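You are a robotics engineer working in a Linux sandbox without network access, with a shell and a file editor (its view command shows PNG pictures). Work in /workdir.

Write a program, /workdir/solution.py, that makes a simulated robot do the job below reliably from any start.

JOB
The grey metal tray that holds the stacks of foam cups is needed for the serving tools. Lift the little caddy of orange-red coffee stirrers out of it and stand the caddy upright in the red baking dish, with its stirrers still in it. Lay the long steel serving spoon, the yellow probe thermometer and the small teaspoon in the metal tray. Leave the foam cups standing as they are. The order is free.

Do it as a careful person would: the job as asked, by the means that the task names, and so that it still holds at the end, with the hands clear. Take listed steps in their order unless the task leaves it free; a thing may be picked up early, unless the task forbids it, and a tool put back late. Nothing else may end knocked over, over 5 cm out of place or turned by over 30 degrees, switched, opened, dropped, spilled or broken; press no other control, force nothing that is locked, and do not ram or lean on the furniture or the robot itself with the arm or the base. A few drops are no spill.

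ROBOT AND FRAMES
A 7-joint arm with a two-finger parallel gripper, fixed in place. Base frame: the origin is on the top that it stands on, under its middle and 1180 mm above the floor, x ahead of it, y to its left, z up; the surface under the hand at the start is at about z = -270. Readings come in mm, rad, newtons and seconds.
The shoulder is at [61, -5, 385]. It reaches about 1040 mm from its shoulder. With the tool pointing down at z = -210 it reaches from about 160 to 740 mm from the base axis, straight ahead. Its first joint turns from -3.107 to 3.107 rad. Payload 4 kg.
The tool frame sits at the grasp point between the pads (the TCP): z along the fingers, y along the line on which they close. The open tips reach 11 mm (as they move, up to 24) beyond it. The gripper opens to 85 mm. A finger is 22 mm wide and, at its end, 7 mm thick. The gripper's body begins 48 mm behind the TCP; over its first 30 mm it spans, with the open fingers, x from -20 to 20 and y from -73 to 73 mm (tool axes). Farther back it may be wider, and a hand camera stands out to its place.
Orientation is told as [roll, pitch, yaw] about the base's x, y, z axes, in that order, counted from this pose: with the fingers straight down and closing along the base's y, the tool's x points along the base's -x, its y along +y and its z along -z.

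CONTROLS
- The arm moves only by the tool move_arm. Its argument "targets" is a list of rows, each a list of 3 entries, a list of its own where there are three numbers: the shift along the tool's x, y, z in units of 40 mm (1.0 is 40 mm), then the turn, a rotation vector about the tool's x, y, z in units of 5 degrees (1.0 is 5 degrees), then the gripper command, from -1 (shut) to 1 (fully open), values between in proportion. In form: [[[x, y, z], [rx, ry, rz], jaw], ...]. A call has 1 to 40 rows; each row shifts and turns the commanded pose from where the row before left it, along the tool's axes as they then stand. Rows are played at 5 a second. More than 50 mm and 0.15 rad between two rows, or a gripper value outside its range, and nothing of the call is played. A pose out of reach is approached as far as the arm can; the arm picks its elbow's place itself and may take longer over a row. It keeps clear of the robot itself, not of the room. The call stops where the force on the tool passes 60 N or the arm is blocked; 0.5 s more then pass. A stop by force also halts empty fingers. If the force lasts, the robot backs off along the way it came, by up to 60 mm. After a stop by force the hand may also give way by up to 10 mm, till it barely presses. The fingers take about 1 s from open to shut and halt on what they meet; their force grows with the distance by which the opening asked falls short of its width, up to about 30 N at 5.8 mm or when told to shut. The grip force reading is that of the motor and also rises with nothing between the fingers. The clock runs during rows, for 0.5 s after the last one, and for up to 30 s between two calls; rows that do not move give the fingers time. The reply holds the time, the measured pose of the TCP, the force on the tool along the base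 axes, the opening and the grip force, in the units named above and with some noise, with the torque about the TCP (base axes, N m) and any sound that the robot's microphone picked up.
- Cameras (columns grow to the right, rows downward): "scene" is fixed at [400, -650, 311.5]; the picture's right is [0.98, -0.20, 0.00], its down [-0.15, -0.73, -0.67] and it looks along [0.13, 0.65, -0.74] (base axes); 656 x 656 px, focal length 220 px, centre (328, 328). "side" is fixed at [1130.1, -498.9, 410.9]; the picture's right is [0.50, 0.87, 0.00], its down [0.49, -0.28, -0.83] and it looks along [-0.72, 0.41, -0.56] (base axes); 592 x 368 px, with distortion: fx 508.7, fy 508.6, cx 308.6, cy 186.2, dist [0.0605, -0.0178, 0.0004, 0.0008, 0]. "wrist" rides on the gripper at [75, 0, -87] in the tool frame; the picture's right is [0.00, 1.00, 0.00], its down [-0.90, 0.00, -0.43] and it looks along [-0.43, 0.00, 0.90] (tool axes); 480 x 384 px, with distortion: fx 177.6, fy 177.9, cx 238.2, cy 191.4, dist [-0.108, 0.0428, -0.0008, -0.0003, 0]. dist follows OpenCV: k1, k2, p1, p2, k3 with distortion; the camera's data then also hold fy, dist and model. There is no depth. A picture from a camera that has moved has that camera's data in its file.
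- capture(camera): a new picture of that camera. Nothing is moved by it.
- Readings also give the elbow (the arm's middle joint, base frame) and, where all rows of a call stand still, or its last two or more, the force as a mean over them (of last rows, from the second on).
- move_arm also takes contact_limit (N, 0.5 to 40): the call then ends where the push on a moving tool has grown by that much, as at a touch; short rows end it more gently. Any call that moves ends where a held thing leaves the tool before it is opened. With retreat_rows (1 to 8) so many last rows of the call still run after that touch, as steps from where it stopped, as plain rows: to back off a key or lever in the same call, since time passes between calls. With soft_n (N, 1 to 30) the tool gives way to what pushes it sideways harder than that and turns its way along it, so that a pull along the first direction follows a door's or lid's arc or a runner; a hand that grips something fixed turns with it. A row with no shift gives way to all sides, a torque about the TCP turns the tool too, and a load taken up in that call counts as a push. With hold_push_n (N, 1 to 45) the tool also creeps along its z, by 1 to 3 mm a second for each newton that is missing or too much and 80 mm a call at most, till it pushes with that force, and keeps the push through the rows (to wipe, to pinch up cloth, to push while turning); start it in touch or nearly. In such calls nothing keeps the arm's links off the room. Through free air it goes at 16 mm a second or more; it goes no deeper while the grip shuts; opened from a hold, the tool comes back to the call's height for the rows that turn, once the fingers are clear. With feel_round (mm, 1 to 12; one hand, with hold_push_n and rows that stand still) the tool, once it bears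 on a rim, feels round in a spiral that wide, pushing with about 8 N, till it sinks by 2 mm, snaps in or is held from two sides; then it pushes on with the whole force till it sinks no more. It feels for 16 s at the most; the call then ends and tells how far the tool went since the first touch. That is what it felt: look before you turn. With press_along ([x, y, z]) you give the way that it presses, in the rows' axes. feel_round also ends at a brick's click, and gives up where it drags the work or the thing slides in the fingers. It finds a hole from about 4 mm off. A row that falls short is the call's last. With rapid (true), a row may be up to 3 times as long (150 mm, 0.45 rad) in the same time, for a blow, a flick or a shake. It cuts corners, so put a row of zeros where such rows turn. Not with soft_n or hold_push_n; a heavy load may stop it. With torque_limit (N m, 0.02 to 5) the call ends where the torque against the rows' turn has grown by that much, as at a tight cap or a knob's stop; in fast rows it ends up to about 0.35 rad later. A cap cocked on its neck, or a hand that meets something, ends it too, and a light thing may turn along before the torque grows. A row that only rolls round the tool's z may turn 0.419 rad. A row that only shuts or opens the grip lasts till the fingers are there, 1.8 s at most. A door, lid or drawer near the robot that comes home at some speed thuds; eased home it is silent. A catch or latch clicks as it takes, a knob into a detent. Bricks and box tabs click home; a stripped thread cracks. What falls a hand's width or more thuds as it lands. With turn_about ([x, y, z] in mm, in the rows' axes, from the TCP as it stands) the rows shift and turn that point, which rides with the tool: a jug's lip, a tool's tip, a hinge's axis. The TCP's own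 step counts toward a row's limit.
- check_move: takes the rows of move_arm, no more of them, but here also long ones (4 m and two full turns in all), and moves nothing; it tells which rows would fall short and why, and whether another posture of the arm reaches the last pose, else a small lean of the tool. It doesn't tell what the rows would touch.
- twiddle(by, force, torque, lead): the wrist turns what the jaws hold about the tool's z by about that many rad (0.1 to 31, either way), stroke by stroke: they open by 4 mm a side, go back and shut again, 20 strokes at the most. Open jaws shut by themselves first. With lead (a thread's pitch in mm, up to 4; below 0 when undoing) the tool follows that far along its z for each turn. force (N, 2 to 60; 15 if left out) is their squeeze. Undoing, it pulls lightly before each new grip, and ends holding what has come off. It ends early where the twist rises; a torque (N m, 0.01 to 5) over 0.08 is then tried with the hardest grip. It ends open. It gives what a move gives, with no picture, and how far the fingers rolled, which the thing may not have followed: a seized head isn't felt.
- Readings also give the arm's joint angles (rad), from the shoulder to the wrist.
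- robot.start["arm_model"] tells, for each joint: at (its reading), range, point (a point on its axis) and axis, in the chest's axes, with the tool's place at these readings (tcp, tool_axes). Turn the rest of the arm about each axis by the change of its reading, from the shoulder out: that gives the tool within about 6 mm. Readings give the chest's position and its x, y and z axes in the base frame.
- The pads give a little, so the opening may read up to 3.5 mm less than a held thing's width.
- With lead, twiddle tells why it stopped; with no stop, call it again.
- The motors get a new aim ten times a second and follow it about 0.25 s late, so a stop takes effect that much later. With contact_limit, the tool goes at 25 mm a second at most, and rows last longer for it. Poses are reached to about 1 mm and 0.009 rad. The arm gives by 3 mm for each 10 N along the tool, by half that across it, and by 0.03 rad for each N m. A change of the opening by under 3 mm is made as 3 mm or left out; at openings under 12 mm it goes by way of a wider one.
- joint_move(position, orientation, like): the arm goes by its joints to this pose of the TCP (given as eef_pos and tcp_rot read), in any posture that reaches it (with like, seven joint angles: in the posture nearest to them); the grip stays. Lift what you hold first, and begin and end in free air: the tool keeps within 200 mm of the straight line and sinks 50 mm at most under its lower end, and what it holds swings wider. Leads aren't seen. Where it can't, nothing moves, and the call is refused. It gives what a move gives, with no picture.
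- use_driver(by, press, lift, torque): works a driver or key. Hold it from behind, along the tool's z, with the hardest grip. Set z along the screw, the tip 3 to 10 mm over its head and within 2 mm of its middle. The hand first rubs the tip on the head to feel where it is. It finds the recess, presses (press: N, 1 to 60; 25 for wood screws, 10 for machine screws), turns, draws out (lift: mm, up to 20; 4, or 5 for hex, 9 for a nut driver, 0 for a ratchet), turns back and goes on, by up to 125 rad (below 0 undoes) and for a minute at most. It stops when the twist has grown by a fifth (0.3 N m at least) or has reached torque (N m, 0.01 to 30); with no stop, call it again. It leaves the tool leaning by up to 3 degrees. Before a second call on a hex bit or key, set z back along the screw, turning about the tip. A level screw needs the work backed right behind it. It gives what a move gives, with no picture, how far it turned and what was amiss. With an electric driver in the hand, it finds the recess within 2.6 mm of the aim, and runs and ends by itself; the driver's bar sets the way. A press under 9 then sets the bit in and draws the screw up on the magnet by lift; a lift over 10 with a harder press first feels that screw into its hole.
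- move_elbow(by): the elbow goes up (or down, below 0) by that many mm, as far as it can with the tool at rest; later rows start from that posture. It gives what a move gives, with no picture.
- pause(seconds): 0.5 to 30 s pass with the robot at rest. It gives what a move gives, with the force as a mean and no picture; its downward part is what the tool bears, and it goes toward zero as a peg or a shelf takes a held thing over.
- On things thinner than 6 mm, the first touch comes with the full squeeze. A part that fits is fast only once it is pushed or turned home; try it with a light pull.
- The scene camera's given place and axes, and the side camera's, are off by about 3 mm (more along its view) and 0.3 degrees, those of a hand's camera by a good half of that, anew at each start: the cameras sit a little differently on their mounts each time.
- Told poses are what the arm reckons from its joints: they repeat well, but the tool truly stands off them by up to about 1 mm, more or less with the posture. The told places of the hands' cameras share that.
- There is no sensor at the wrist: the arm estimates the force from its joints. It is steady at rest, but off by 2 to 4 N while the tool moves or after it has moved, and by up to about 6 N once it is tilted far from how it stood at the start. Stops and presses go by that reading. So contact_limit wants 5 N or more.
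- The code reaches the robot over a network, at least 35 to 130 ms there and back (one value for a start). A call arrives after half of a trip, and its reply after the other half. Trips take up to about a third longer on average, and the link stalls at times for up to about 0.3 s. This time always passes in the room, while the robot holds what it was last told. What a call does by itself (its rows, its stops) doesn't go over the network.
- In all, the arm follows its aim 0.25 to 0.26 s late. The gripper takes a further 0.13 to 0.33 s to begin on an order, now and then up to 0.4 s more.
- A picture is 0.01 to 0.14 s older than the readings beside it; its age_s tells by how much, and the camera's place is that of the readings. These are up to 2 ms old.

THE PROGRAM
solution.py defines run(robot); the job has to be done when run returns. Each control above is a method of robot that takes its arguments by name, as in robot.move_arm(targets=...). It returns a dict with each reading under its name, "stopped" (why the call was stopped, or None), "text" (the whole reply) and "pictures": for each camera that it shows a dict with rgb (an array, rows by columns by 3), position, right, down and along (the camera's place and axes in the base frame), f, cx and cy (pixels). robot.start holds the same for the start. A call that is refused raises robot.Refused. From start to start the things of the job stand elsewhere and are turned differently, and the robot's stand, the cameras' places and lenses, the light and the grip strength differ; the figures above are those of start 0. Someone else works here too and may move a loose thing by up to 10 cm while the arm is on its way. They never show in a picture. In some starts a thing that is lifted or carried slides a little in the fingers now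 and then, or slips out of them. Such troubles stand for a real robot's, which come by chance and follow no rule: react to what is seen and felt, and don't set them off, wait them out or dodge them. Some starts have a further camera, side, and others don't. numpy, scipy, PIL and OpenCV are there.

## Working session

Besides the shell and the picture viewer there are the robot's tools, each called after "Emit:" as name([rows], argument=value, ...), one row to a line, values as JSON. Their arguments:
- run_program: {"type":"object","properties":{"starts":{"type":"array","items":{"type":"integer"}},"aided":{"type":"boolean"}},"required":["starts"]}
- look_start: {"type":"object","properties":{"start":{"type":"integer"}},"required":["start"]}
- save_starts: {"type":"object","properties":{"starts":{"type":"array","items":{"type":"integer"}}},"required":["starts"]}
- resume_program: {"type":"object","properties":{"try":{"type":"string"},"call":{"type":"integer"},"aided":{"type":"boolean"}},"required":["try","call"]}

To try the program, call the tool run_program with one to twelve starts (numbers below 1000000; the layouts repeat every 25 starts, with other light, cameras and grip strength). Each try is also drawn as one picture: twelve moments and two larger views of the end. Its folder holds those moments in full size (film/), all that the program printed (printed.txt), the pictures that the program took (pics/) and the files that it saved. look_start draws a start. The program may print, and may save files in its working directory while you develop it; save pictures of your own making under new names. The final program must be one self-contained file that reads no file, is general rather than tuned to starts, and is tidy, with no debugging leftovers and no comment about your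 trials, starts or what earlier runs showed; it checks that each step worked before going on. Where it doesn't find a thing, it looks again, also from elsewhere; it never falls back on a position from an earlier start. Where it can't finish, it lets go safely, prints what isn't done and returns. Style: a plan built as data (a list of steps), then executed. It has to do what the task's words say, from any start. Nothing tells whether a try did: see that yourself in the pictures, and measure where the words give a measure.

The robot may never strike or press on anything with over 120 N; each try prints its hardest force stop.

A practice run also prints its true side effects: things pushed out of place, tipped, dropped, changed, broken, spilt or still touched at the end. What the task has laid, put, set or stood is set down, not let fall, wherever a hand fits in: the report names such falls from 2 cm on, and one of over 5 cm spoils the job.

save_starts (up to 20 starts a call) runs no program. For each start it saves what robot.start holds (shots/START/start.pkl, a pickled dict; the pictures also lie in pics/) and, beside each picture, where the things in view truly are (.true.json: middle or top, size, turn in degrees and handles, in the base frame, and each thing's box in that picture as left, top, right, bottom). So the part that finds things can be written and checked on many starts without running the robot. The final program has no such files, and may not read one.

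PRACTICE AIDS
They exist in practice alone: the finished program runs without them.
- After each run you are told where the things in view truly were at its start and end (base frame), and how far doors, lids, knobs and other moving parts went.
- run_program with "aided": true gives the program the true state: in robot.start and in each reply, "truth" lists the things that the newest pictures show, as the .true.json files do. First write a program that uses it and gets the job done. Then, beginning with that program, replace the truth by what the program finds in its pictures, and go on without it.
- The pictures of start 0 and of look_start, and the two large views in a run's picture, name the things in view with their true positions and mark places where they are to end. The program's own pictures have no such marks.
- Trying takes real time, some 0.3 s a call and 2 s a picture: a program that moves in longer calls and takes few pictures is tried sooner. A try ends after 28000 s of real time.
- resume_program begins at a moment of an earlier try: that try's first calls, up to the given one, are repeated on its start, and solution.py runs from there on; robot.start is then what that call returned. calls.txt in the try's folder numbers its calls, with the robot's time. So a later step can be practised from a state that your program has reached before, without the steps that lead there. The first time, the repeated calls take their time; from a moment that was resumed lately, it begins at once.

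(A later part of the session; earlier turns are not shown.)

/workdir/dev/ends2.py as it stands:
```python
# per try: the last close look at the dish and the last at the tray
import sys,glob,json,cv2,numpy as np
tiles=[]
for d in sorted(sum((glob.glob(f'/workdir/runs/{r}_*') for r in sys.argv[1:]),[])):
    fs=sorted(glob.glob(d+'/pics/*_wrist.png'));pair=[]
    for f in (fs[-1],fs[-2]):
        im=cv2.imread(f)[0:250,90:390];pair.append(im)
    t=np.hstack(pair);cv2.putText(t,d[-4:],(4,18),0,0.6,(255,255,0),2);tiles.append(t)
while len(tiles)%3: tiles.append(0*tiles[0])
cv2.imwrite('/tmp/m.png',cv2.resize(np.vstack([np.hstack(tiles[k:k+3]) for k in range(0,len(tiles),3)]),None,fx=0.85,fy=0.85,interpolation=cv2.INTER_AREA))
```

View /tmp/m.png

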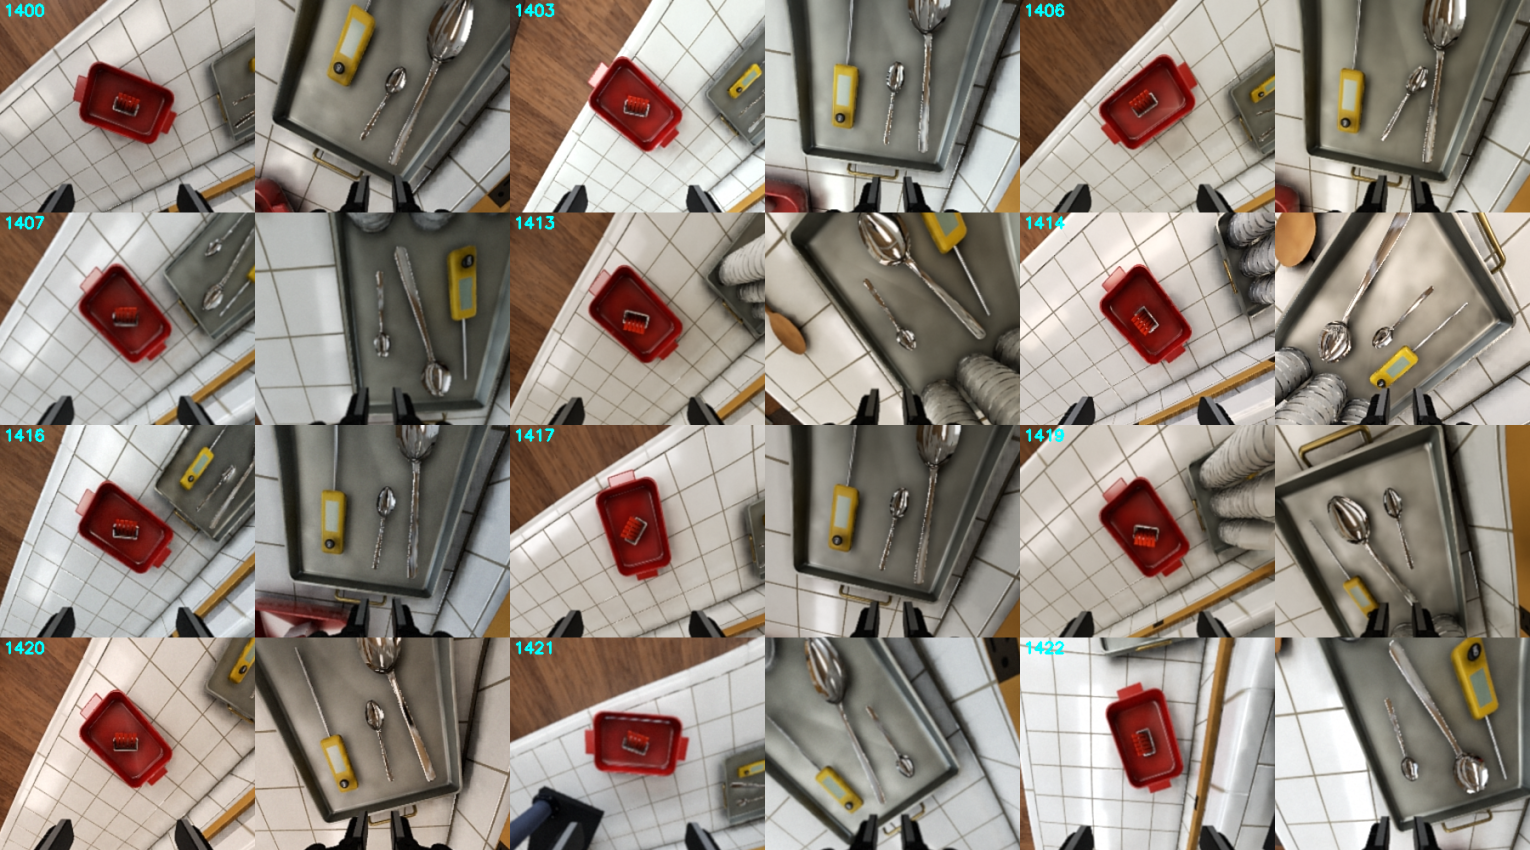

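Emit:
run_program(starts=[1401,1402,1404,1405,1408,1409,1410,1411,1412,1415,1423,1424])

```text
start 1401: the program ran to its end; ended at 335 s after 180 calls; force stops 0; side effects: none; picture: runs/051_start1401/film.png
truly, at the start (base frame, mm): stirrer caddy middle [803.0, 4.0, 27.0], turned 91.0 degrees; dish top [492.0, 179.0, 5.0], turned -86.0 degrees; serving spoon middle [291.0, -78.0, 11.0], turned -116.0 degrees; galvanised cup tray top [843.0, -64.0, 3.0], turned 91.0 degrees; probe thermometer middle [827.0, 293.0, 10.0], turned 114.0 degrees; teaspoon middle [684.0, 269.0, 7.0], turned -80.0 degrees; baking dish middle [492.0, 179.0, 29.0], turned -86.0 degrees; coffee stirrer middle [812.0, -20.0, 42.0], turned 91.0 degrees; coffee stirrer middle [812.0, -8.0, 42.0], turned 91.0 degrees; coffee stirrer middle [812.0, 4.0, 42.0], turned 91.0 degrees; coffee stirrer middle [811.0, 16.0, 42.0], turned 91.0 degrees; coffee stirrer middle [811.0, 28.0, 42.0], turned 91.0 degrees; galvanised cup tray middle [843.0, -64.0, 25.0], turned 91.0 degrees; dotted succulent pot middle [801.0, -330.0, 370.0], turned 103.0 degrees; foam cup middle [978.0, -60.0, 246.0], turned 91.0 degrees; foam cup middle [978.0, -60.0, 230.0], turned 91.0 degrees
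truly, at the end (base frame, mm): stirrer caddy middle [496.0, 178.0, 28.0], turned 93.0 degrees; dish top [492.0, 179.0, 5.0], turned -86.0 degrees; serving spoon middle [799.0, -89.0, 15.0], turned -18.0 degrees; galvanised cup tray top [843.0, -64.0, 3.0], turned 91.0 degrees; probe thermometer middle [799.0, -4.0, 14.0], turned 1.0 degrees; teaspoon middle [744.0, -115.0, 11.0], turned 160.0 degrees; coffee stirrer middle [504.0, 191.0, 43.0], turned 93.0 degrees; coffee stirrer middle [505.0, 179.0, 43.0], turned 93.0 degrees; coffee stirrer middle [503.0, 203.0, 43.0], turned 93.0 degrees; coffee stirrer middle [505.0, 167.0, 43.0], turned 93.0 degrees; coffee stirrer middle [506.0, 155.0, 43.0], turned 93.0 degrees; baking dish middle [492.0, 179.0, 29.0], turned -86.0 degrees
truly, parts that move: probe thermometer on button slides from 0 (shut) to 4 (open) mm: -0 at the start, -0 to -0 on the way, -0 at the end; tea towel drawer slides from 0 (shut) to 400 (open) mm: 0 at the start, 0 to 0 on the way, 0 at the end; spoon drawer slides from 0 (shut) to 400 (open) mm: 0 at the start, 0 to 0 on the way, 0 at the end
The job is done.

start 1402: the program ran to its end; ended at 336 s after 199 calls; force stops 0; side effects: none; picture: runs/051_start1402/film.png
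truly, at the start (base frame, mm): stirrer caddy middle [375.0, -262.0, -243.0], turned 2.0 degrees; dish top [450.0, 30.0, -265.0], turned 0.0 degrees; serving spoon middle [493.0, 261.0, -259.0], turned 46.0 degrees; galvanised cup tray top [308.0, -303.0, -267.0], turned 2.0 degrees; probe thermometer middle [593.0, -331.0, -260.0], turned 178.0 degrees; teaspoon middle [543.0, -147.0, -263.0], turned 125.0 degrees; foam cup middle [229.0, -451.0, 42.0], turned 2.0 degrees; foam cup middle [229.0, -451.0, 25.0], turned 2.0 degrees; foam cup middle [229.0, -451.0, 9.0], turned 2.0 degrees; foam cup middle [229.0, -451.0, -8.0], turned 2.0 degrees; foam cup middle [314.0, -438.0, -24.0], turned 2.0 degrees; foam cup middle [229.0, -451.0, -24.0], turned 2.0 degrees; foam cup middle [314.0, -438.0, -40.0], turned 2.0 degrees; foam cup middle [229.0, -451.0, -41.0], turned 2.0 degrees; foam cup middle [314.0, -438.0, -57.0], turned 2.0 degrees; foam cup middle [229.0, -451.0, -57.0], turned 2.0 degrees
truly, at the end (base frame, mm): stirrer caddy middle [449.0, 32.0, -242.0], turned 31.0 degrees; dish top [450.0, 30.0, -265.0], turned 0.0 degrees; serving spoon middle [311.0, -250.0, -255.0], turned -70.0 degrees; galvanised cup tray top [308.0, -303.0, -267.0], turned 2.0 degrees; probe thermometer middle [383.0, -255.0, -256.0], turned 104.0 degrees; teaspoon middle [255.0, -262.0, -259.0], turned 104.0 degrees; coffee stirrer middle [443.0, 19.0, -227.0], turned 31.0 degrees; coffee stirrer middle [453.0, 25.0, -227.0], turned 31.0 degrees; coffee stirrer middle [433.0, 12.0, -227.0], turned 31.0 degrees; coffee stirrer middle [464.0, 31.0, -227.0], turned 31.0 degrees; coffee stirrer middle [474.0, 37.0, -227.0], turned 31.0 degrees; baking dish middle [450.0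, 30.0, -241.0], turned 0.0 degrees
truly, parts that move: probe thermometer on button slides from 0 (shut) to 4 (open) mm: -0 at the start, -0 to -0 on the way, -0 at the end; tea towel drawer slides from 0 (shut) to 400 (open) mm: 0 at the start, 0 to 0 on the way, 0 at the end; spoon drawer slides from 0 (shut) to 400 (open) mm: 0 at the start, 0 to 0 on the way, 0 at the end
The job is done.

start 1404: the program ran to its end; ended at 309 s after 182 calls; force stops 0; side effects: none; picture: runs/051_start1404/film.png
truly, at the start (base frame, mm): stirrer caddy middle [831.0, 40.0, 27.0], turned 90.0 degrees; dish top [497.0, -43.0, 5.0], turned -104.0 degrees; serving spoon middle [174.0, 242.0, 11.0], turned 63.0 degrees; galvanised cup tray top [870.0, -28.0, 3.0], turned 90.0 degrees; probe thermometer middle [824.0, 326.0, 10.0], turned 7.0 degrees; teaspoon middle [706.0, 182.0, 7.0], turned 155.0 degrees
truly, at the end (base frame, mm): stirrer caddy middle [497.0, -40.0, 28.0], turned 77.0 degrees; dish top [497.0, -43.0, 5.0], turned -104.0 degrees; serving spoon middle [809.0, -24.0, 15.0], turned 140.0 degrees; galvanised cup tray top [870.0, -28.0, 3.0], turned 90.0 degrees; probe thermometer middle [853.0, 14.0, 14.0], turned -40.0 degrees; teaspoon middle [770.0, -84.0, 11.0], turned 177.0 degrees; coffee stirrer middle [505.0, -42.0, 43.0], turned 77.0 degrees; coffee stirrer middle [508.0, -30.0, 43.0], turned 77.0 degrees; coffee stirrer middle [503.0, -53.0, 43.0], turned 77.0 degrees; coffee stirrer middle [511.0, -18.0, 43.0], turned 77.0 degrees; coffee stirrer middle [500.0, -65.0, 43.0], turned 77.0 degrees; baking dish middle [497.0, -43.0, 29.0], turned -104.0 degrees
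truly, parts that move: tea towel drawer slides from 0 (shut) to 400 (open) mm: 0 at the start, 0 to 0 on the way, 0 at the end; serving spoon drawer slides from 0 (shut) to 400 (open) mm: 0 at the start, 0 to 0 on the way, 0 at the end; probe thermometer on button slides from 0 (shut) to 4 (open) mm: -0 at the start, -0 to -0 on the way, -0 at the end; spoon drawer slides from 0 (shut) to 400 (open) mm: 0 at the start, 0 to 0 on the way, 0 at the end
The job is done.

start 1405: the program ran to its end; ended at 447 s after 262 calls; force stops 0; side effects: none; picture: runs/051_start1405/film.png
truly, at the start (base frame, mm): stirrer caddy middle [390.0, -281.0, -243.0], turned 0.0 degrees; dish top [452.0, 48.0, -265.0], turned -176.0 degrees; serving spoon middle [529.0, 305.0, -259.0], turned 27.0 degrees; galvanised cup tray top [322.0, -320.0, -267.0], turned 0.0 degrees; probe thermometer middle [534.0, -328.0, -260.0], turned 65.0 degrees; teaspoon middle [682.0, -264.0, -263.0], turned 98.0 degrees; foam cup middle [238.0, -465.0, 42.0], turned 0.0 degrees; foam cup middle [323.0, -455.0, -24.0], turned 0.0 degrees; foam cup middle [238.0, -465.0, 25.0], turned 0.0 degrees; foam cup middle [323.0, -455.0, -40.0], turned 0.0 degrees; foam cup middle [238.0, -465.0, 9.0], turned 0.0 degrees; foam cup middle [238.0, -465.0, -8.0], turned 0.0 degrees; foam cup middle [323.0, -455.0, -57.0], turned 0.0 degrees; foam cup middle [238.0, -465.0, -24.0], turned 0.0 degrees; foam cup middle [323.0, -455.0, -73.0], turned 0.0 degrees; foam cup middle [238.0, -465.0, -41.0], turned 0.0 degrees
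truly, at the end (base frame, mm): stirrer caddy middle [452.0, 51.0, -242.0], turned 35.0 degrees; dish top [452.0, 48.0, -265.0], turned -176.0 degrees; serving spoon middle [256.0, -266.0, -255.0], turned -78.0 degrees; galvanised cup tray top [322.0, -320.0, -267.0], turned 0.0 degrees; probe thermometer middle [385.0, -274.0, -256.0], turned 91.0 degrees; teaspoon middle [293.0, -216.0, -259.0], turned 115.0 degrees; coffee stirrer middle [447.0, 37.0, -227.0], turned 35.0 degrees; coffee stirrer middle [457.0, 44.0, -227.0], turned 35.0 degrees; coffee stirrer middle [437.0, 31.0, -227.0], turned 35.0 degrees; coffee stirrer middle [467.0, 51.0, -227.0], turned 35.0 degrees; coffee stirrer middle [477.0, 58.0, -227.0], turned 35.0 degrees; baking dish middle [452.0, 48.0, -241.0], turned -176.0 degrees
truly, parts that move: probe thermometer on button slides from 0 (shut) to 4 (open) mm: -0 at the start, -0 to -0 on the way, -0 at the end; tea towel drawer slides from 0 (shut) to 400 (open) mm: 0 at the start, 0 to 0 on the way, 0 at the end; serving spoon drawer slides from 0 (shut) to 400 (open) mm: 0 at the start, 0 to 0 on the way, 0 at the end; spoon drawer slides from 0 (shut) to 400 (open) mm: 0 at the start, 0 to 0 on the way, 0 at the end
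serving spoon: stopped in row 6: the held thing left the tool; the commanded pose is now the measured one
serving spoon: stopped in row 6: the held thing left the tool; the commanded pose is now the measured one
The job is done.

start 1408: the program ran to its end; ended at 334 s after 208 calls; force stops 0; side effects: none; picture: runs/051_start1408/film.png
truly, at the start (base frame, mm): stirrer caddy middle [390.0, -281.0, -243.0], turned 0.0 degrees; dish top [457.0, 61.0, -265.0], turned 177.0 degrees; serving spoon middle [383.0, 326.0, -259.0], turned -172.0 degrees; galvanised cup tray top [322.0, -320.0, -267.0], turned 0.0 degrees; probe thermometer middle [690.0, -219.0, -260.0], turned -77.0 degrees; teaspoon middle [519.0, -274.0, -263.0], turned -116.0 degrees; baking dish middle [457.0, 61.0, -241.0], turned 177.0 degrees
truly, at the end (base frame, mm): stirrer caddy middle [456.0, 64.0, -242.0], turned 42.0 degrees; dish top [457.0, 61.0, -265.0], turned 177.0 degrees; serving spoon middle [327.0, -269.0, -255.0], turned 108.0 degrees; galvanised cup tray top [322.0, -320.0, -267.0], turned 0.0 degrees; probe thermometer middle [255.0, -256.0, -256.0], turned -78.0 degrees; teaspoon middle [399.0, -268.0, -259.0], turned -91.0 degrees; coffee stirrer middle [462.0, 57.0, -227.0], turned 42.0 degrees; coffee stirrer middle [453.0, 49.0, -227.0], turned 42.0 degrees; coffee stirrer middle [471.0, 65.0, -227.0], turned 42.0 degrees; coffee stirrer middle [444.0, 41.0, -227.0], turned 42.0 degrees; coffee stirrer middle [480.0, 74.0, -227.0], turned 42.0 degrees; baking dish middle [457.0, 61.0, -241.0], turned 177.0 degrees
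truly, parts that move: tea towel drawer slides from 0 (shut) to 400 (open) mm: 0 at the start, 0 to 0 on the way, 0 at the end; probe thermometer on button slides from 0 (shut) to 4 (open) mm: -0 at the start, -0 to -0 on the way, -0 at the end; serving spoon drawer slides from 0 (shut) to 400 (open) mm: 0 at the start, 0 to 0 on the way, 0 at the end; spoon drawer slides from 0 (shut) to 400 (open) mm: 0 at the start, 0 to 0 on the way, 0 at the end
probe thermometer: the probe thermometer does not show where it was
The job is done.

start 1409: the program ran to its end; ended at 316 s after 198 calls; force stops 0; side effects: none; picture: runs/051_start1409/film.png
truly, at the start (base frame, mm): stirrer caddy middle [390.0, -281.0, -243.0], turned 0.0 degrees; dish top [450.0, 30.0, -265.0], turned 0.0 degrees; serving spoon middle [536.0, 289.0, -259.0], turned 152.0 degrees; galvanised cup tray top [322.0, -320.0, -267.0], turned 0.0 degrees; probe thermometer middle [610.0, -290.0, -260.0], turned 90.0 degrees; teaspoon middle [669.0, -217.0, -263.0], turned -83.0 degrees; foam cup middle [238.0, -465.0, 42.0], turned 0.0 degrees; foam cup middle [323.0, -455.0, -24.0], turned 0.0 degrees; foam cup middle [238.0, -465.0, 25.0], turned 0.0 degrees; foam cup middle [323.0, -455.0, -40.0], turned 0.0 degrees; foam cup middle [238.0, -465.0, 9.0], turned 0.0 degrees; foam cup middle [238.0, -465.0, -8.0], turned 0.0 degrees; foam cup middle [323.0, -455.0, -57.0], turned 0.0 degrees; foam cup middle [238.0, -465.0, -24.0], turned 0.0 degrees; foam cup middle [323.0, -455.0, -73.0], turned 0.0 degrees; foam cup middle [238.0, -465.0, -41.0], turned 0.0 degrees
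truly, at the end (base frame, mm): stirrer caddy middle [451.0, 31.0, -242.0], turned 31.0 degrees; dish top [450.0, 30.0, -265.0], turned 0.0 degrees; serving spoon middle [328.0, -272.0, -255.0], turned 108.0 degrees; galvanised cup tray top [322.0, -320.0, -267.0], turned 0.0 degrees; probe thermometer middle [394.0, -264.0, -256.0], turned 96.0 degrees; teaspoon middle [265.0, -316.0, -259.0], turned -91.0 degrees; coffee stirrer middle [445.0, 17.0, -227.0], turned 31.0 degrees; coffee stirrer middle [455.0, 23.0, -227.0], turned 31.0 degrees; coffee stirrer middle [435.0, 11.0, -227.0], turned 31.0 degrees; coffee stirrer middle [465.0, 29.0, -227.0], turned 31.0 degrees; coffee stirrer middle [476.0, 36.0, -227.0], turned 31.0 degrees; baking dish middle [450.0, 30.0, -241.0], turned 0.0 degrees
truly, parts that move: probe thermometer on button slides from 0 (shut) to 4 (open) mm: -0 at the start, -0 to -0 on the way, -0 at the end; tea towel drawer slides from 0 (shut) to 400 (open) mm: 0 at the start, 0 to 0 on the way, 0 at the end; spoon drawer slides from 0 (shut) to 400 (open) mm: 0 at the start, 0 to 0 on the way, 0 at the end
The job is done.

start 1410: the program ran to its end; ended at 365 s after 210 calls; force stops 0; side effects: none; picture: runs/051_start1410/film.png
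truly, at the start (base frame, mm): stirrer caddy middle [560.0, 616.0, 27.0], turned 135.0 degrees; dish top [307.0, 256.0, 5.0], turned 104.0 degrees; serving spoon middle [-26.0, 334.0, 11.0], turned 23.0 degrees; galvanised cup tray top [635.0, 595.0, 3.0], turned 135.0 degrees; probe thermometer middle [422.0, 826.0, 10.0], turned -5.0 degrees; teaspoon middle [201.0, 635.0, 7.0], turned 159.0 degrees
truly, at the end (base frame, mm): stirrer caddy middle [305.0, 254.0, 28.0], turned 105.0 degrees; dish top [307.0, 256.0, 5.0], turned 104.0 degrees; serving spoon middle [597.0, 564.0, 15.0], turned -117.0 degrees; galvanised cup tray top [635.0, 595.0, 3.0], turned 135.0 degrees; probe thermometer middle [538.0, 599.0, 14.0], turned 48.0 degrees; teaspoon middle [646.0, 522.0, 11.0], turned 56.0 degrees; coffee stirrer middle [316.0, 245.0, 43.0], turned 105.0 degrees; coffee stirrer middle [313.0, 256.0, 43.0], turned 105.0 degrees; coffee stirrer middle [319.0, 233.0, 43.0], turned 105.0 degrees; coffee stirrer middle [310.0, 268.0, 43.0], turned 105.0 degrees; coffee stirrer middle [307.0, 280.0, 43.0], turned 105.0 degrees; baking dish middle [307.0, 256.0, 29.0], turned 104.0 degrees
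truly, parts that move: probe thermometer on button slides from 0 (shut) to 4 (open) mm: -0 at the start, -0 to -0 on the way, -0 at the end
The job is done.

start 1411: the program ran to its end; ended at 332 s after 197 calls; force stops 0; side effects: none; picture: runs/051_start1411/film.png
truly, at the start (base frame, mm): stirrer caddy middle [390.0, -281.0, -243.0], turned 0.0 degrees; dish top [386.0, 98.0, -265.0], turned -133.0 degrees; serving spoon middle [602.0, 384.0, -259.0], turned -95.0 degrees; galvanised cup tray top [322.0, -320.0, -267.0], turned 0.0 degrees; probe thermometer middle [526.0, -257.0, -260.0], turned -75.0 degrees; teaspoon middle [694.0, -147.0, -263.0], turned 115.0 degrees; baking dish middle [386.0, 98.0, -241.0], turned -133.0 degrees
truly, at the end (base frame, mm): stirrer caddy middle [387.0, 100.0, -242.0], turned 47.0 degrees; dish top [386.0, 98.0, -265.0], turned -133.0 degrees; serving spoon middle [256.0, -266.0, -255.0], turned -78.0 degrees; galvanised cup tray top [322.0, -320.0, -267.0], turned 0.0 degrees; probe thermometer middle [384.0, -260.0, -256.0], turned -90.0 degrees; teaspoon middle [296.0, -219.0, -259.0], turned 95.0 degrees; coffee stirrer middle [393.0, 94.0, -227.0], turned 47.0 degrees; coffee stirrer middle [385.0, 85.0, -227.0], turned 47.0 degrees; coffee stirrer middle [401.0, 103.0, -227.0], turned 47.0 degrees; coffee stirrer middle [376.0, 76.0, -227.0], turned 47.0 degrees; coffee stirrer middle [409.0, 111.0, -227.0], turned 47.0 degrees; baking dish middle [386.0, 98.0, -241.0], turned -133.0 degrees
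truly, parts that move: probe thermometer on button slides from 0 (shut) to 4 (open) mm: -0 at the start, -0 to -0 on the way, -0 at the end; spoon drawer slides from 0 (shut) to 400 (open) mm: 0 at the start, 0 to 0 on the way, 0 at the end; tea towel drawer slides from 0 (shut) to 400 (open) mm: 0 at the start, 0 to 0 on the way, 0 at the end
The job is done.

start 1412: the program ran to its end; ended at 336 s after 201 calls; force stops 0; side effects: none; picture: runs/051_start1412/film.png
truly, at the start (base frame, mm): stirrer caddy middle [390.0, -281.0, -243.0], turned 0.0 degrees; dish top [450.0, 30.0, -265.0], turned 0.0 degrees; serving spoon middle [278.0, 292.0, -259.0], turned 159.0 degrees; galvanised cup tray top [322.0, -320.0, -267.0], turned 0.0 degrees; probe thermometer middle [676.0, -139.0, -260.0], turned -75.0 degrees; teaspoon middle [559.0, -159.0, -263.0], turned 120.0 degrees; baking dish middle [450.0, 30.0, -241.0], turned 0.0 degrees
truly, at the end (base frame, mm): stirrer caddy middle [449.0, 32.0, -242.0], turned 30.0 degrees; dish top [450.0, 30.0, -265.0], turned 0.0 degrees; serving spoon middle [327.0, -273.0, -255.0], turned 108.0 degrees; galvanised cup tray top [322.0, -320.0, -267.0], turned 0.0 degrees; probe thermometer middle [255.0, -268.0, -256.0], turned -78.0 degrees; teaspoon middle [399.0, -281.0, -259.0], turned 90.0 degrees; coffee stirrer middle [443.0, 18.0, -227.0], turned 30.0 degrees; coffee stirrer middle [453.0, 24.0, -227.0], turned 30.0 degrees; coffee stirrer middle [433.0, 12.0, -227.0], turned 30.0 degrees; coffee stirrer middle [464.0, 30.0, -227.0], turned 30.0 degrees; coffee stirrer middle [474.0, 36.0, -227.0], turned 30.0 degrees; baking dish middle [450.0, 30.0, -241.0], turned 0.0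 degrees
truly, parts that move: probe thermometer on button slides from 0 (shut) to 4 (open) mm: -0 at the start, -0 to -0 on the way, -0 at the end; tea towel drawer slides from 0 (shut) to 400 (open) mm: 0 at the start, 0 to 0 on the way, 0 at the end; spoon drawer slides from 0 (shut) to 400 (open) mm: 0 at the start, 0 to 0 on the way, 0 at the end
The job is done.

start 1415: the program ran to its end; ended at 335 s after 203 calls; force stops 0; side effects: none; picture: runs/051_start1415/film.png
truly, at the start (base frame, mm): stirrer caddy middle [357.0, -355.0, -243.0], turned 5.0 degrees; dish top [502.0, 0.0, -265.0], turned 2.0 degrees; serving spoon middle [461.0, 256.0, -259.0], turned -100.0 degrees; galvanised cup tray top [294.0, -400.0, -267.0], turned 5.0 degrees; probe thermometer middle [559.0, -306.0, -260.0], turned 91.0 degrees; teaspoon middle [510.0, -240.0, -263.0], turned 90.0 degrees; baking dish middle [502.0, 0.0, -241.0], turned 2.0 degrees
truly, at the end (base frame, mm): stirrer caddy middle [504.0, 0.0, -242.0], turned 32.0 degrees; dish top [502.0, 0.0, -265.0], turned 2.0 degrees; serving spoon middle [263.0, -352.0, -255.0], turned -103.0 degrees; galvanised cup tray top [294.0, -400.0, -267.0], turned 5.0 degrees; probe thermometer middle [352.0, -348.0, -256.0], turned 96.0 degrees; teaspoon middle [316.0, -402.0, -259.0], turned 103.0 degrees; coffee stirrer middle [498.0, -14.0, -227.0], turned 32.0 degrees; coffee stirrer middle [488.0, -20.0, -227.0], turned 32.0 degrees; coffee stirrer middle [509.0, -8.0, -227.0], turned 32.0 degrees; coffee stirrer middle [519.0, -1.0, -227.0], turned 32.0 degrees; coffee stirrer middle [529.0, 5.0, -227.0], turned 32.0 degrees; baking dish middle [502.0, 0.0, -241.0], turned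 2.0 degrees
truly, parts that move: probe thermometer on button slides from 0 (shut) to 4 (open) mm: -0 at the start, -0 to -0 on the way, -0 at the end
serving spoon: the serving spoon does not show where it was
The job is done.

start 1423: the program ran to its end; ended at 349 s after 215 calls; force stops 0; side effects: none; picture: runs/051_start1423/film.png
truly, at the start (base frame, mm): stirrer caddy middle [390.0, -281.0, -243.0], turned 0.0 degrees; dish top [450.0, 30.0, -265.0], turned 0.0 degrees; serving spoon middle [584.0, 260.0, -259.0], turned 54.0 degrees; galvanised cup tray top [322.0, -320.0, -267.0], turned 0.0 degrees; probe thermometer middle [636.0, -5.0, -260.0], turned -91.0 degrees; teaspoon middle [670.0, -233.0, -263.0], turned 91.0 degrees; foam cup middle [323.0, -455.0, -24.0], turned 0.0 degrees; foam cup middle [323.0, -455.0, -40.0], turned 0.0 degrees; foam cup middle [408.0, -455.0, -106.0], turned 0.0 degrees; foam cup middle [323.0, -455.0, -57.0], turned 0.0 degrees; foam cup middle [408.0, -455.0, -122.0], turned 0.0 degrees; foam cup middle [323.0, -455.0, -73.0], turned 0.0 degrees; foam cup middle [323.0, -455.0, -90.0], turned 0.0 degrees; foam cup middle [408.0, -455.0, -139.0], turned 0.0 degrees; foam cup middle [238.0, -465.0, 42.0], turned 0.0 degrees; foam cup middle [238.0, -465.0, 25.0], turned 0.0 degrees
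truly, at the end (base frame, mm): stirrer caddy middle [448.0, 31.0, -242.0], turned 31.0 degrees; dish top [450.0, 30.0, -265.0], turned 0.0 degrees; serving spoon middle [254.0, -265.0, -255.0], turned -80.0 degrees; galvanised cup tray top [322.0, -320.0, -267.0], turned 0.0 degrees; probe thermometer middle [367.0, -258.0, -256.0], turned -90.0 degrees; teaspoon middle [302.0, -227.0, -259.0], turned 90.0 degrees; coffee stirrer middle [443.0, 18.0, -227.0], turned 31.0 degrees; coffee stirrer middle [453.0, 24.0, -227.0], turned 31.0 degrees; coffee stirrer middle [432.0, 11.0, -227.0], turned 31.0 degrees; coffee stirrer middle [463.0, 30.0, -227.0], turned 31.0 degrees; coffee stirrer middle [474.0, 36.0, -227.0], turned 31.0 degrees; baking dish middle [450.0, 30.0, -241.0], turned 0.0 degrees
truly, parts that move: probe thermometer on button slides from 0 (shut) to 4 (open) mm: -0 at the start, -0 to -0 on the way, -0 at the end; tea towel drawer slides from 0 (shut) to 400 (open) mm: 0 at the start, 0 to 0 on the way, 0 at the end; serving spoon drawer slides from 0 (shut) to 400 (open) mm: 0 at the start, 0 to 0 on the way, 0 at the end
serving spoon: stopped in row 7: the held thing left the tool; the commanded pose is now the measured one
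The job is done.

start 1424: the program ran to its end; ended at 422 s after 249 calls; force stops 0; side effects: none; picture: runs/051_start1424/film.png
truly, at the start (base frame, mm): stirrer caddy middle [253.0, -413.0, -243.0], turned -179.0 degrees; dish top [294.0, 4.0, -265.0], turned 165.0 degrees; serving spoon middle [629.0, 341.0, -259.0], turned -73.0 degrees; galvanised cup tray top [321.0, -374.0, -267.0], turned -179.0 degrees; probe thermometer middle [606.0, -339.0, -260.0], turned 127.0 degrees; teaspoon middle [587.0, -100.0, -263.0], turned 170.0 degrees; foam cup middle [403.0, -228.0, 42.0], turned -179.0 degrees; foam cup middle [403.0, -228.0, 25.0], turned -179.0 degrees; foam cup middle [403.0, -228.0, 9.0], turned -179.0 degrees; foam cup middle [403.0, -228.0, -8.0], turned -179.0 degrees; foam cup middle [403.0, -228.0, -24.0], turned -179.0 degrees; foam cup middle [403.0, -228.0, -41.0], turned -179.0 degrees; foam cup middle [403.0, -228.0, -57.0], turned -179.0 degrees; foam cup middle [403.0, -228.0, -73.0], turned -179.0 degrees; foam cup middle [403.0, -228.0, -90.0], turned -179.0 degrees; foam cup middle [403.0, -228.0, -106.0], turned -179.0 degrees
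truly, at the end (base frame, mm): stirrer caddy middle [291.0, 10.0, -242.0], turned -165.0 degrees; dish top [294.0, 4.0, -265.0], turned 165.0 degrees; serving spoon middle [320.0, -421.0, -255.0], turned -72.0 degrees; galvanised cup tray top [321.0, -374.0, -267.0], turned -179.0 degrees; probe thermometer middle [393.0, -414.0, -256.0], turned 103.0 degrees; teaspoon middle [264.0, -475.0, -259.0], turned 91.0 degrees; foam cup middle [403.0, -228.0, 42.0], turned -179.0 degrees; foam cup middle [403.0, -228.0, 25.0], turned -179.0 degrees; foam cup middle [403.0, -228.0, 9.0], turned -179.0 degrees; foam cup middle [403.0, -228.0, -8.0], turned -179.0 degrees; coffee stirrer middle [312.0, 24.0, -227.0], turned -165.0 degrees; foam cup middle [319.0, -239.0, -24.0], turned -179.0 degrees; coffee stirrer middle [300.0, 21.0, -227.0], turned -165.0 degrees; coffee stirrer middle [289.0, 18.0, -227.0], turned -165.0 degrees; foam cup middle [403.0, -228.0, -24.0], turned -179.0 degrees; coffee stirrer middle [277.0, 15.0, -227.0], turned -165.0 degrees
truly, parts that move: probe thermometer on button slides from 0 (shut) to 4 (open) mm: -0 at the start, -0 to -0 on the way, -0 at the end; tea towel drawer slides from 0 (shut) to 400 (open) mm: 0 at the start, 0 to 0 on the way, 0 at the end; serving spoon drawer slides from 0 (shut) to 400 (open) mm: 0 at the start, 0 to 0 on the way, 0 at the end; spoon drawer slides from 0 (shut) to 400 (open) mm: 0 at the start, 0 to 0 on the way, 0 at the end
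serving spoon: the serving spoon does not show where it was
The job is done.
```

Emit:
run_program(starts=[1418])

```text
start 1418: the program ran to its end; ended at 339 s after 202 calls; force stops 0; side effects: none; picture: runs/052_start1418/film.png
truly, at the start (base frame, mm): stirrer caddy middle [390.0, -281.0, -243.0], turned 0.0 degrees; dish top [602.0, 50.0, -265.0], turned -175.0 degrees; serving spoon middle [414.0, 347.0, -259.0], turned -92.0 degrees; galvanised cup tray top [322.0, -320.0, -267.0], turned 0.0 degrees; probe thermometer middle [637.0, -320.0, -260.0], turned -49.0 degrees; teaspoon middle [613.0, -148.0, -263.0], turned -179.0 degrees; baking dish middle [602.0, 50.0, -241.0], turned -175.0 degrees
truly, at the end (base frame, mm): stirrer caddy middle [603.0, 50.0, -242.0], turned 35.0 degrees; dish top [602.0, 50.0, -265.0], turned -175.0 degrees; serving spoon middle [253.0, -266.0, -255.0], turned -78.0 degrees; galvanised cup tray top [322.0, -320.0, -267.0], turned 0.0 degrees; probe thermometer middle [381.0, -274.0, -256.0], turned -90.0 degrees; teaspoon middle [301.0, -232.0, -259.0], turned 90.0 degrees; coffee stirrer middle [608.0, 43.0, -227.0], turned 35.0 degrees; coffee stirrer middle [598.0, 36.0, -227.0], turned 35.0 degrees; coffee stirrer middle [618.0, 50.0, -227.0], turned 35.0 degrees; coffee stirrer middle [589.0, 29.0, -227.0], turned 35.0 degrees; coffee stirrer middle [628.0, 57.0, -227.0], turned 35.0 degrees; baking dish middle [602.0, 50.0, -241.0], turned -175.0 degrees
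truly, parts that move: tea towel drawer slides from 0 (shut) to 400 (open) mm: 0 at the start, 0 to 0 on the way, 0 at the end; probe thermometer on button slides from 0 (shut) to 4 (open) mm: -0 at the start, -0 to -0 on the way, -0 at the end; spoon drawer slides from 0 (shut) to 400 (open) mm: 0 at the start, 0 to 0 on the way, 0 at the end
The job is done.
```

```bash
cd /workdir && rm -f /tmp/m.png; python3 dev/ends2.py 051 052; cmp solution.py final_v6.py && echo "solution.py = final_v6.py"; for d in runs/05[012]_*; do cmp -s $d/solution.py solution.py || echo differs $d; done; echo "slips: $(cat runs/05[012]_*/printed.txt | grep -cE 'left the tool|do not hold') in $(grep -lE 'left the tool|do not hold' runs/05[012]_*/printed.txt | wc -l) tries"; cat runs/05[012]_*/printed.txt | sed 's/; the comm.*//; s/stopped in row [0-9]*: //' | sort | uniq -c; grep -nE "open\(|pickle|truth|DEV" solution.py
```

```text
solution.py = final_v6.py
slips: 9 in 6 tries
     25 The job is done.
      1 probe thermometer: the held thing left the tool
      3 probe thermometer: the probe thermometer does not show where it was
      6 serving spoon: the held thing left the tool
      4 serving spoon: the serving spoon does not show where it was
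      2 teaspoon: the held thing left the tool
      2 teaspoon: the teaspoon does not show where it was
```

View /tmp/m.png

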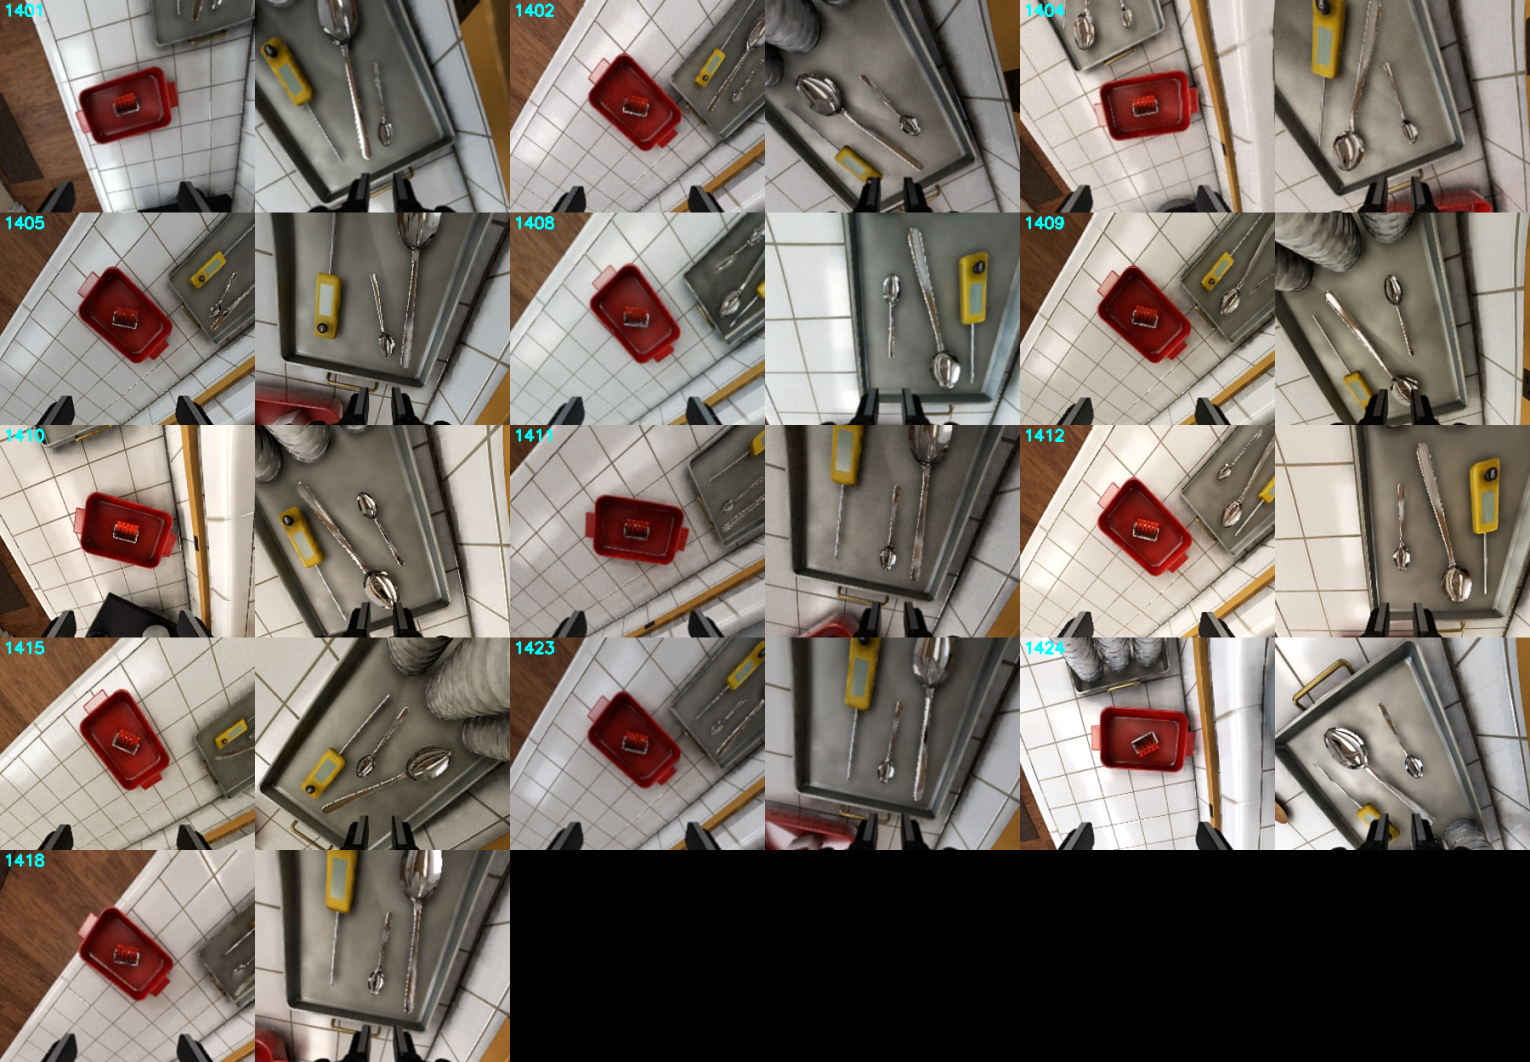

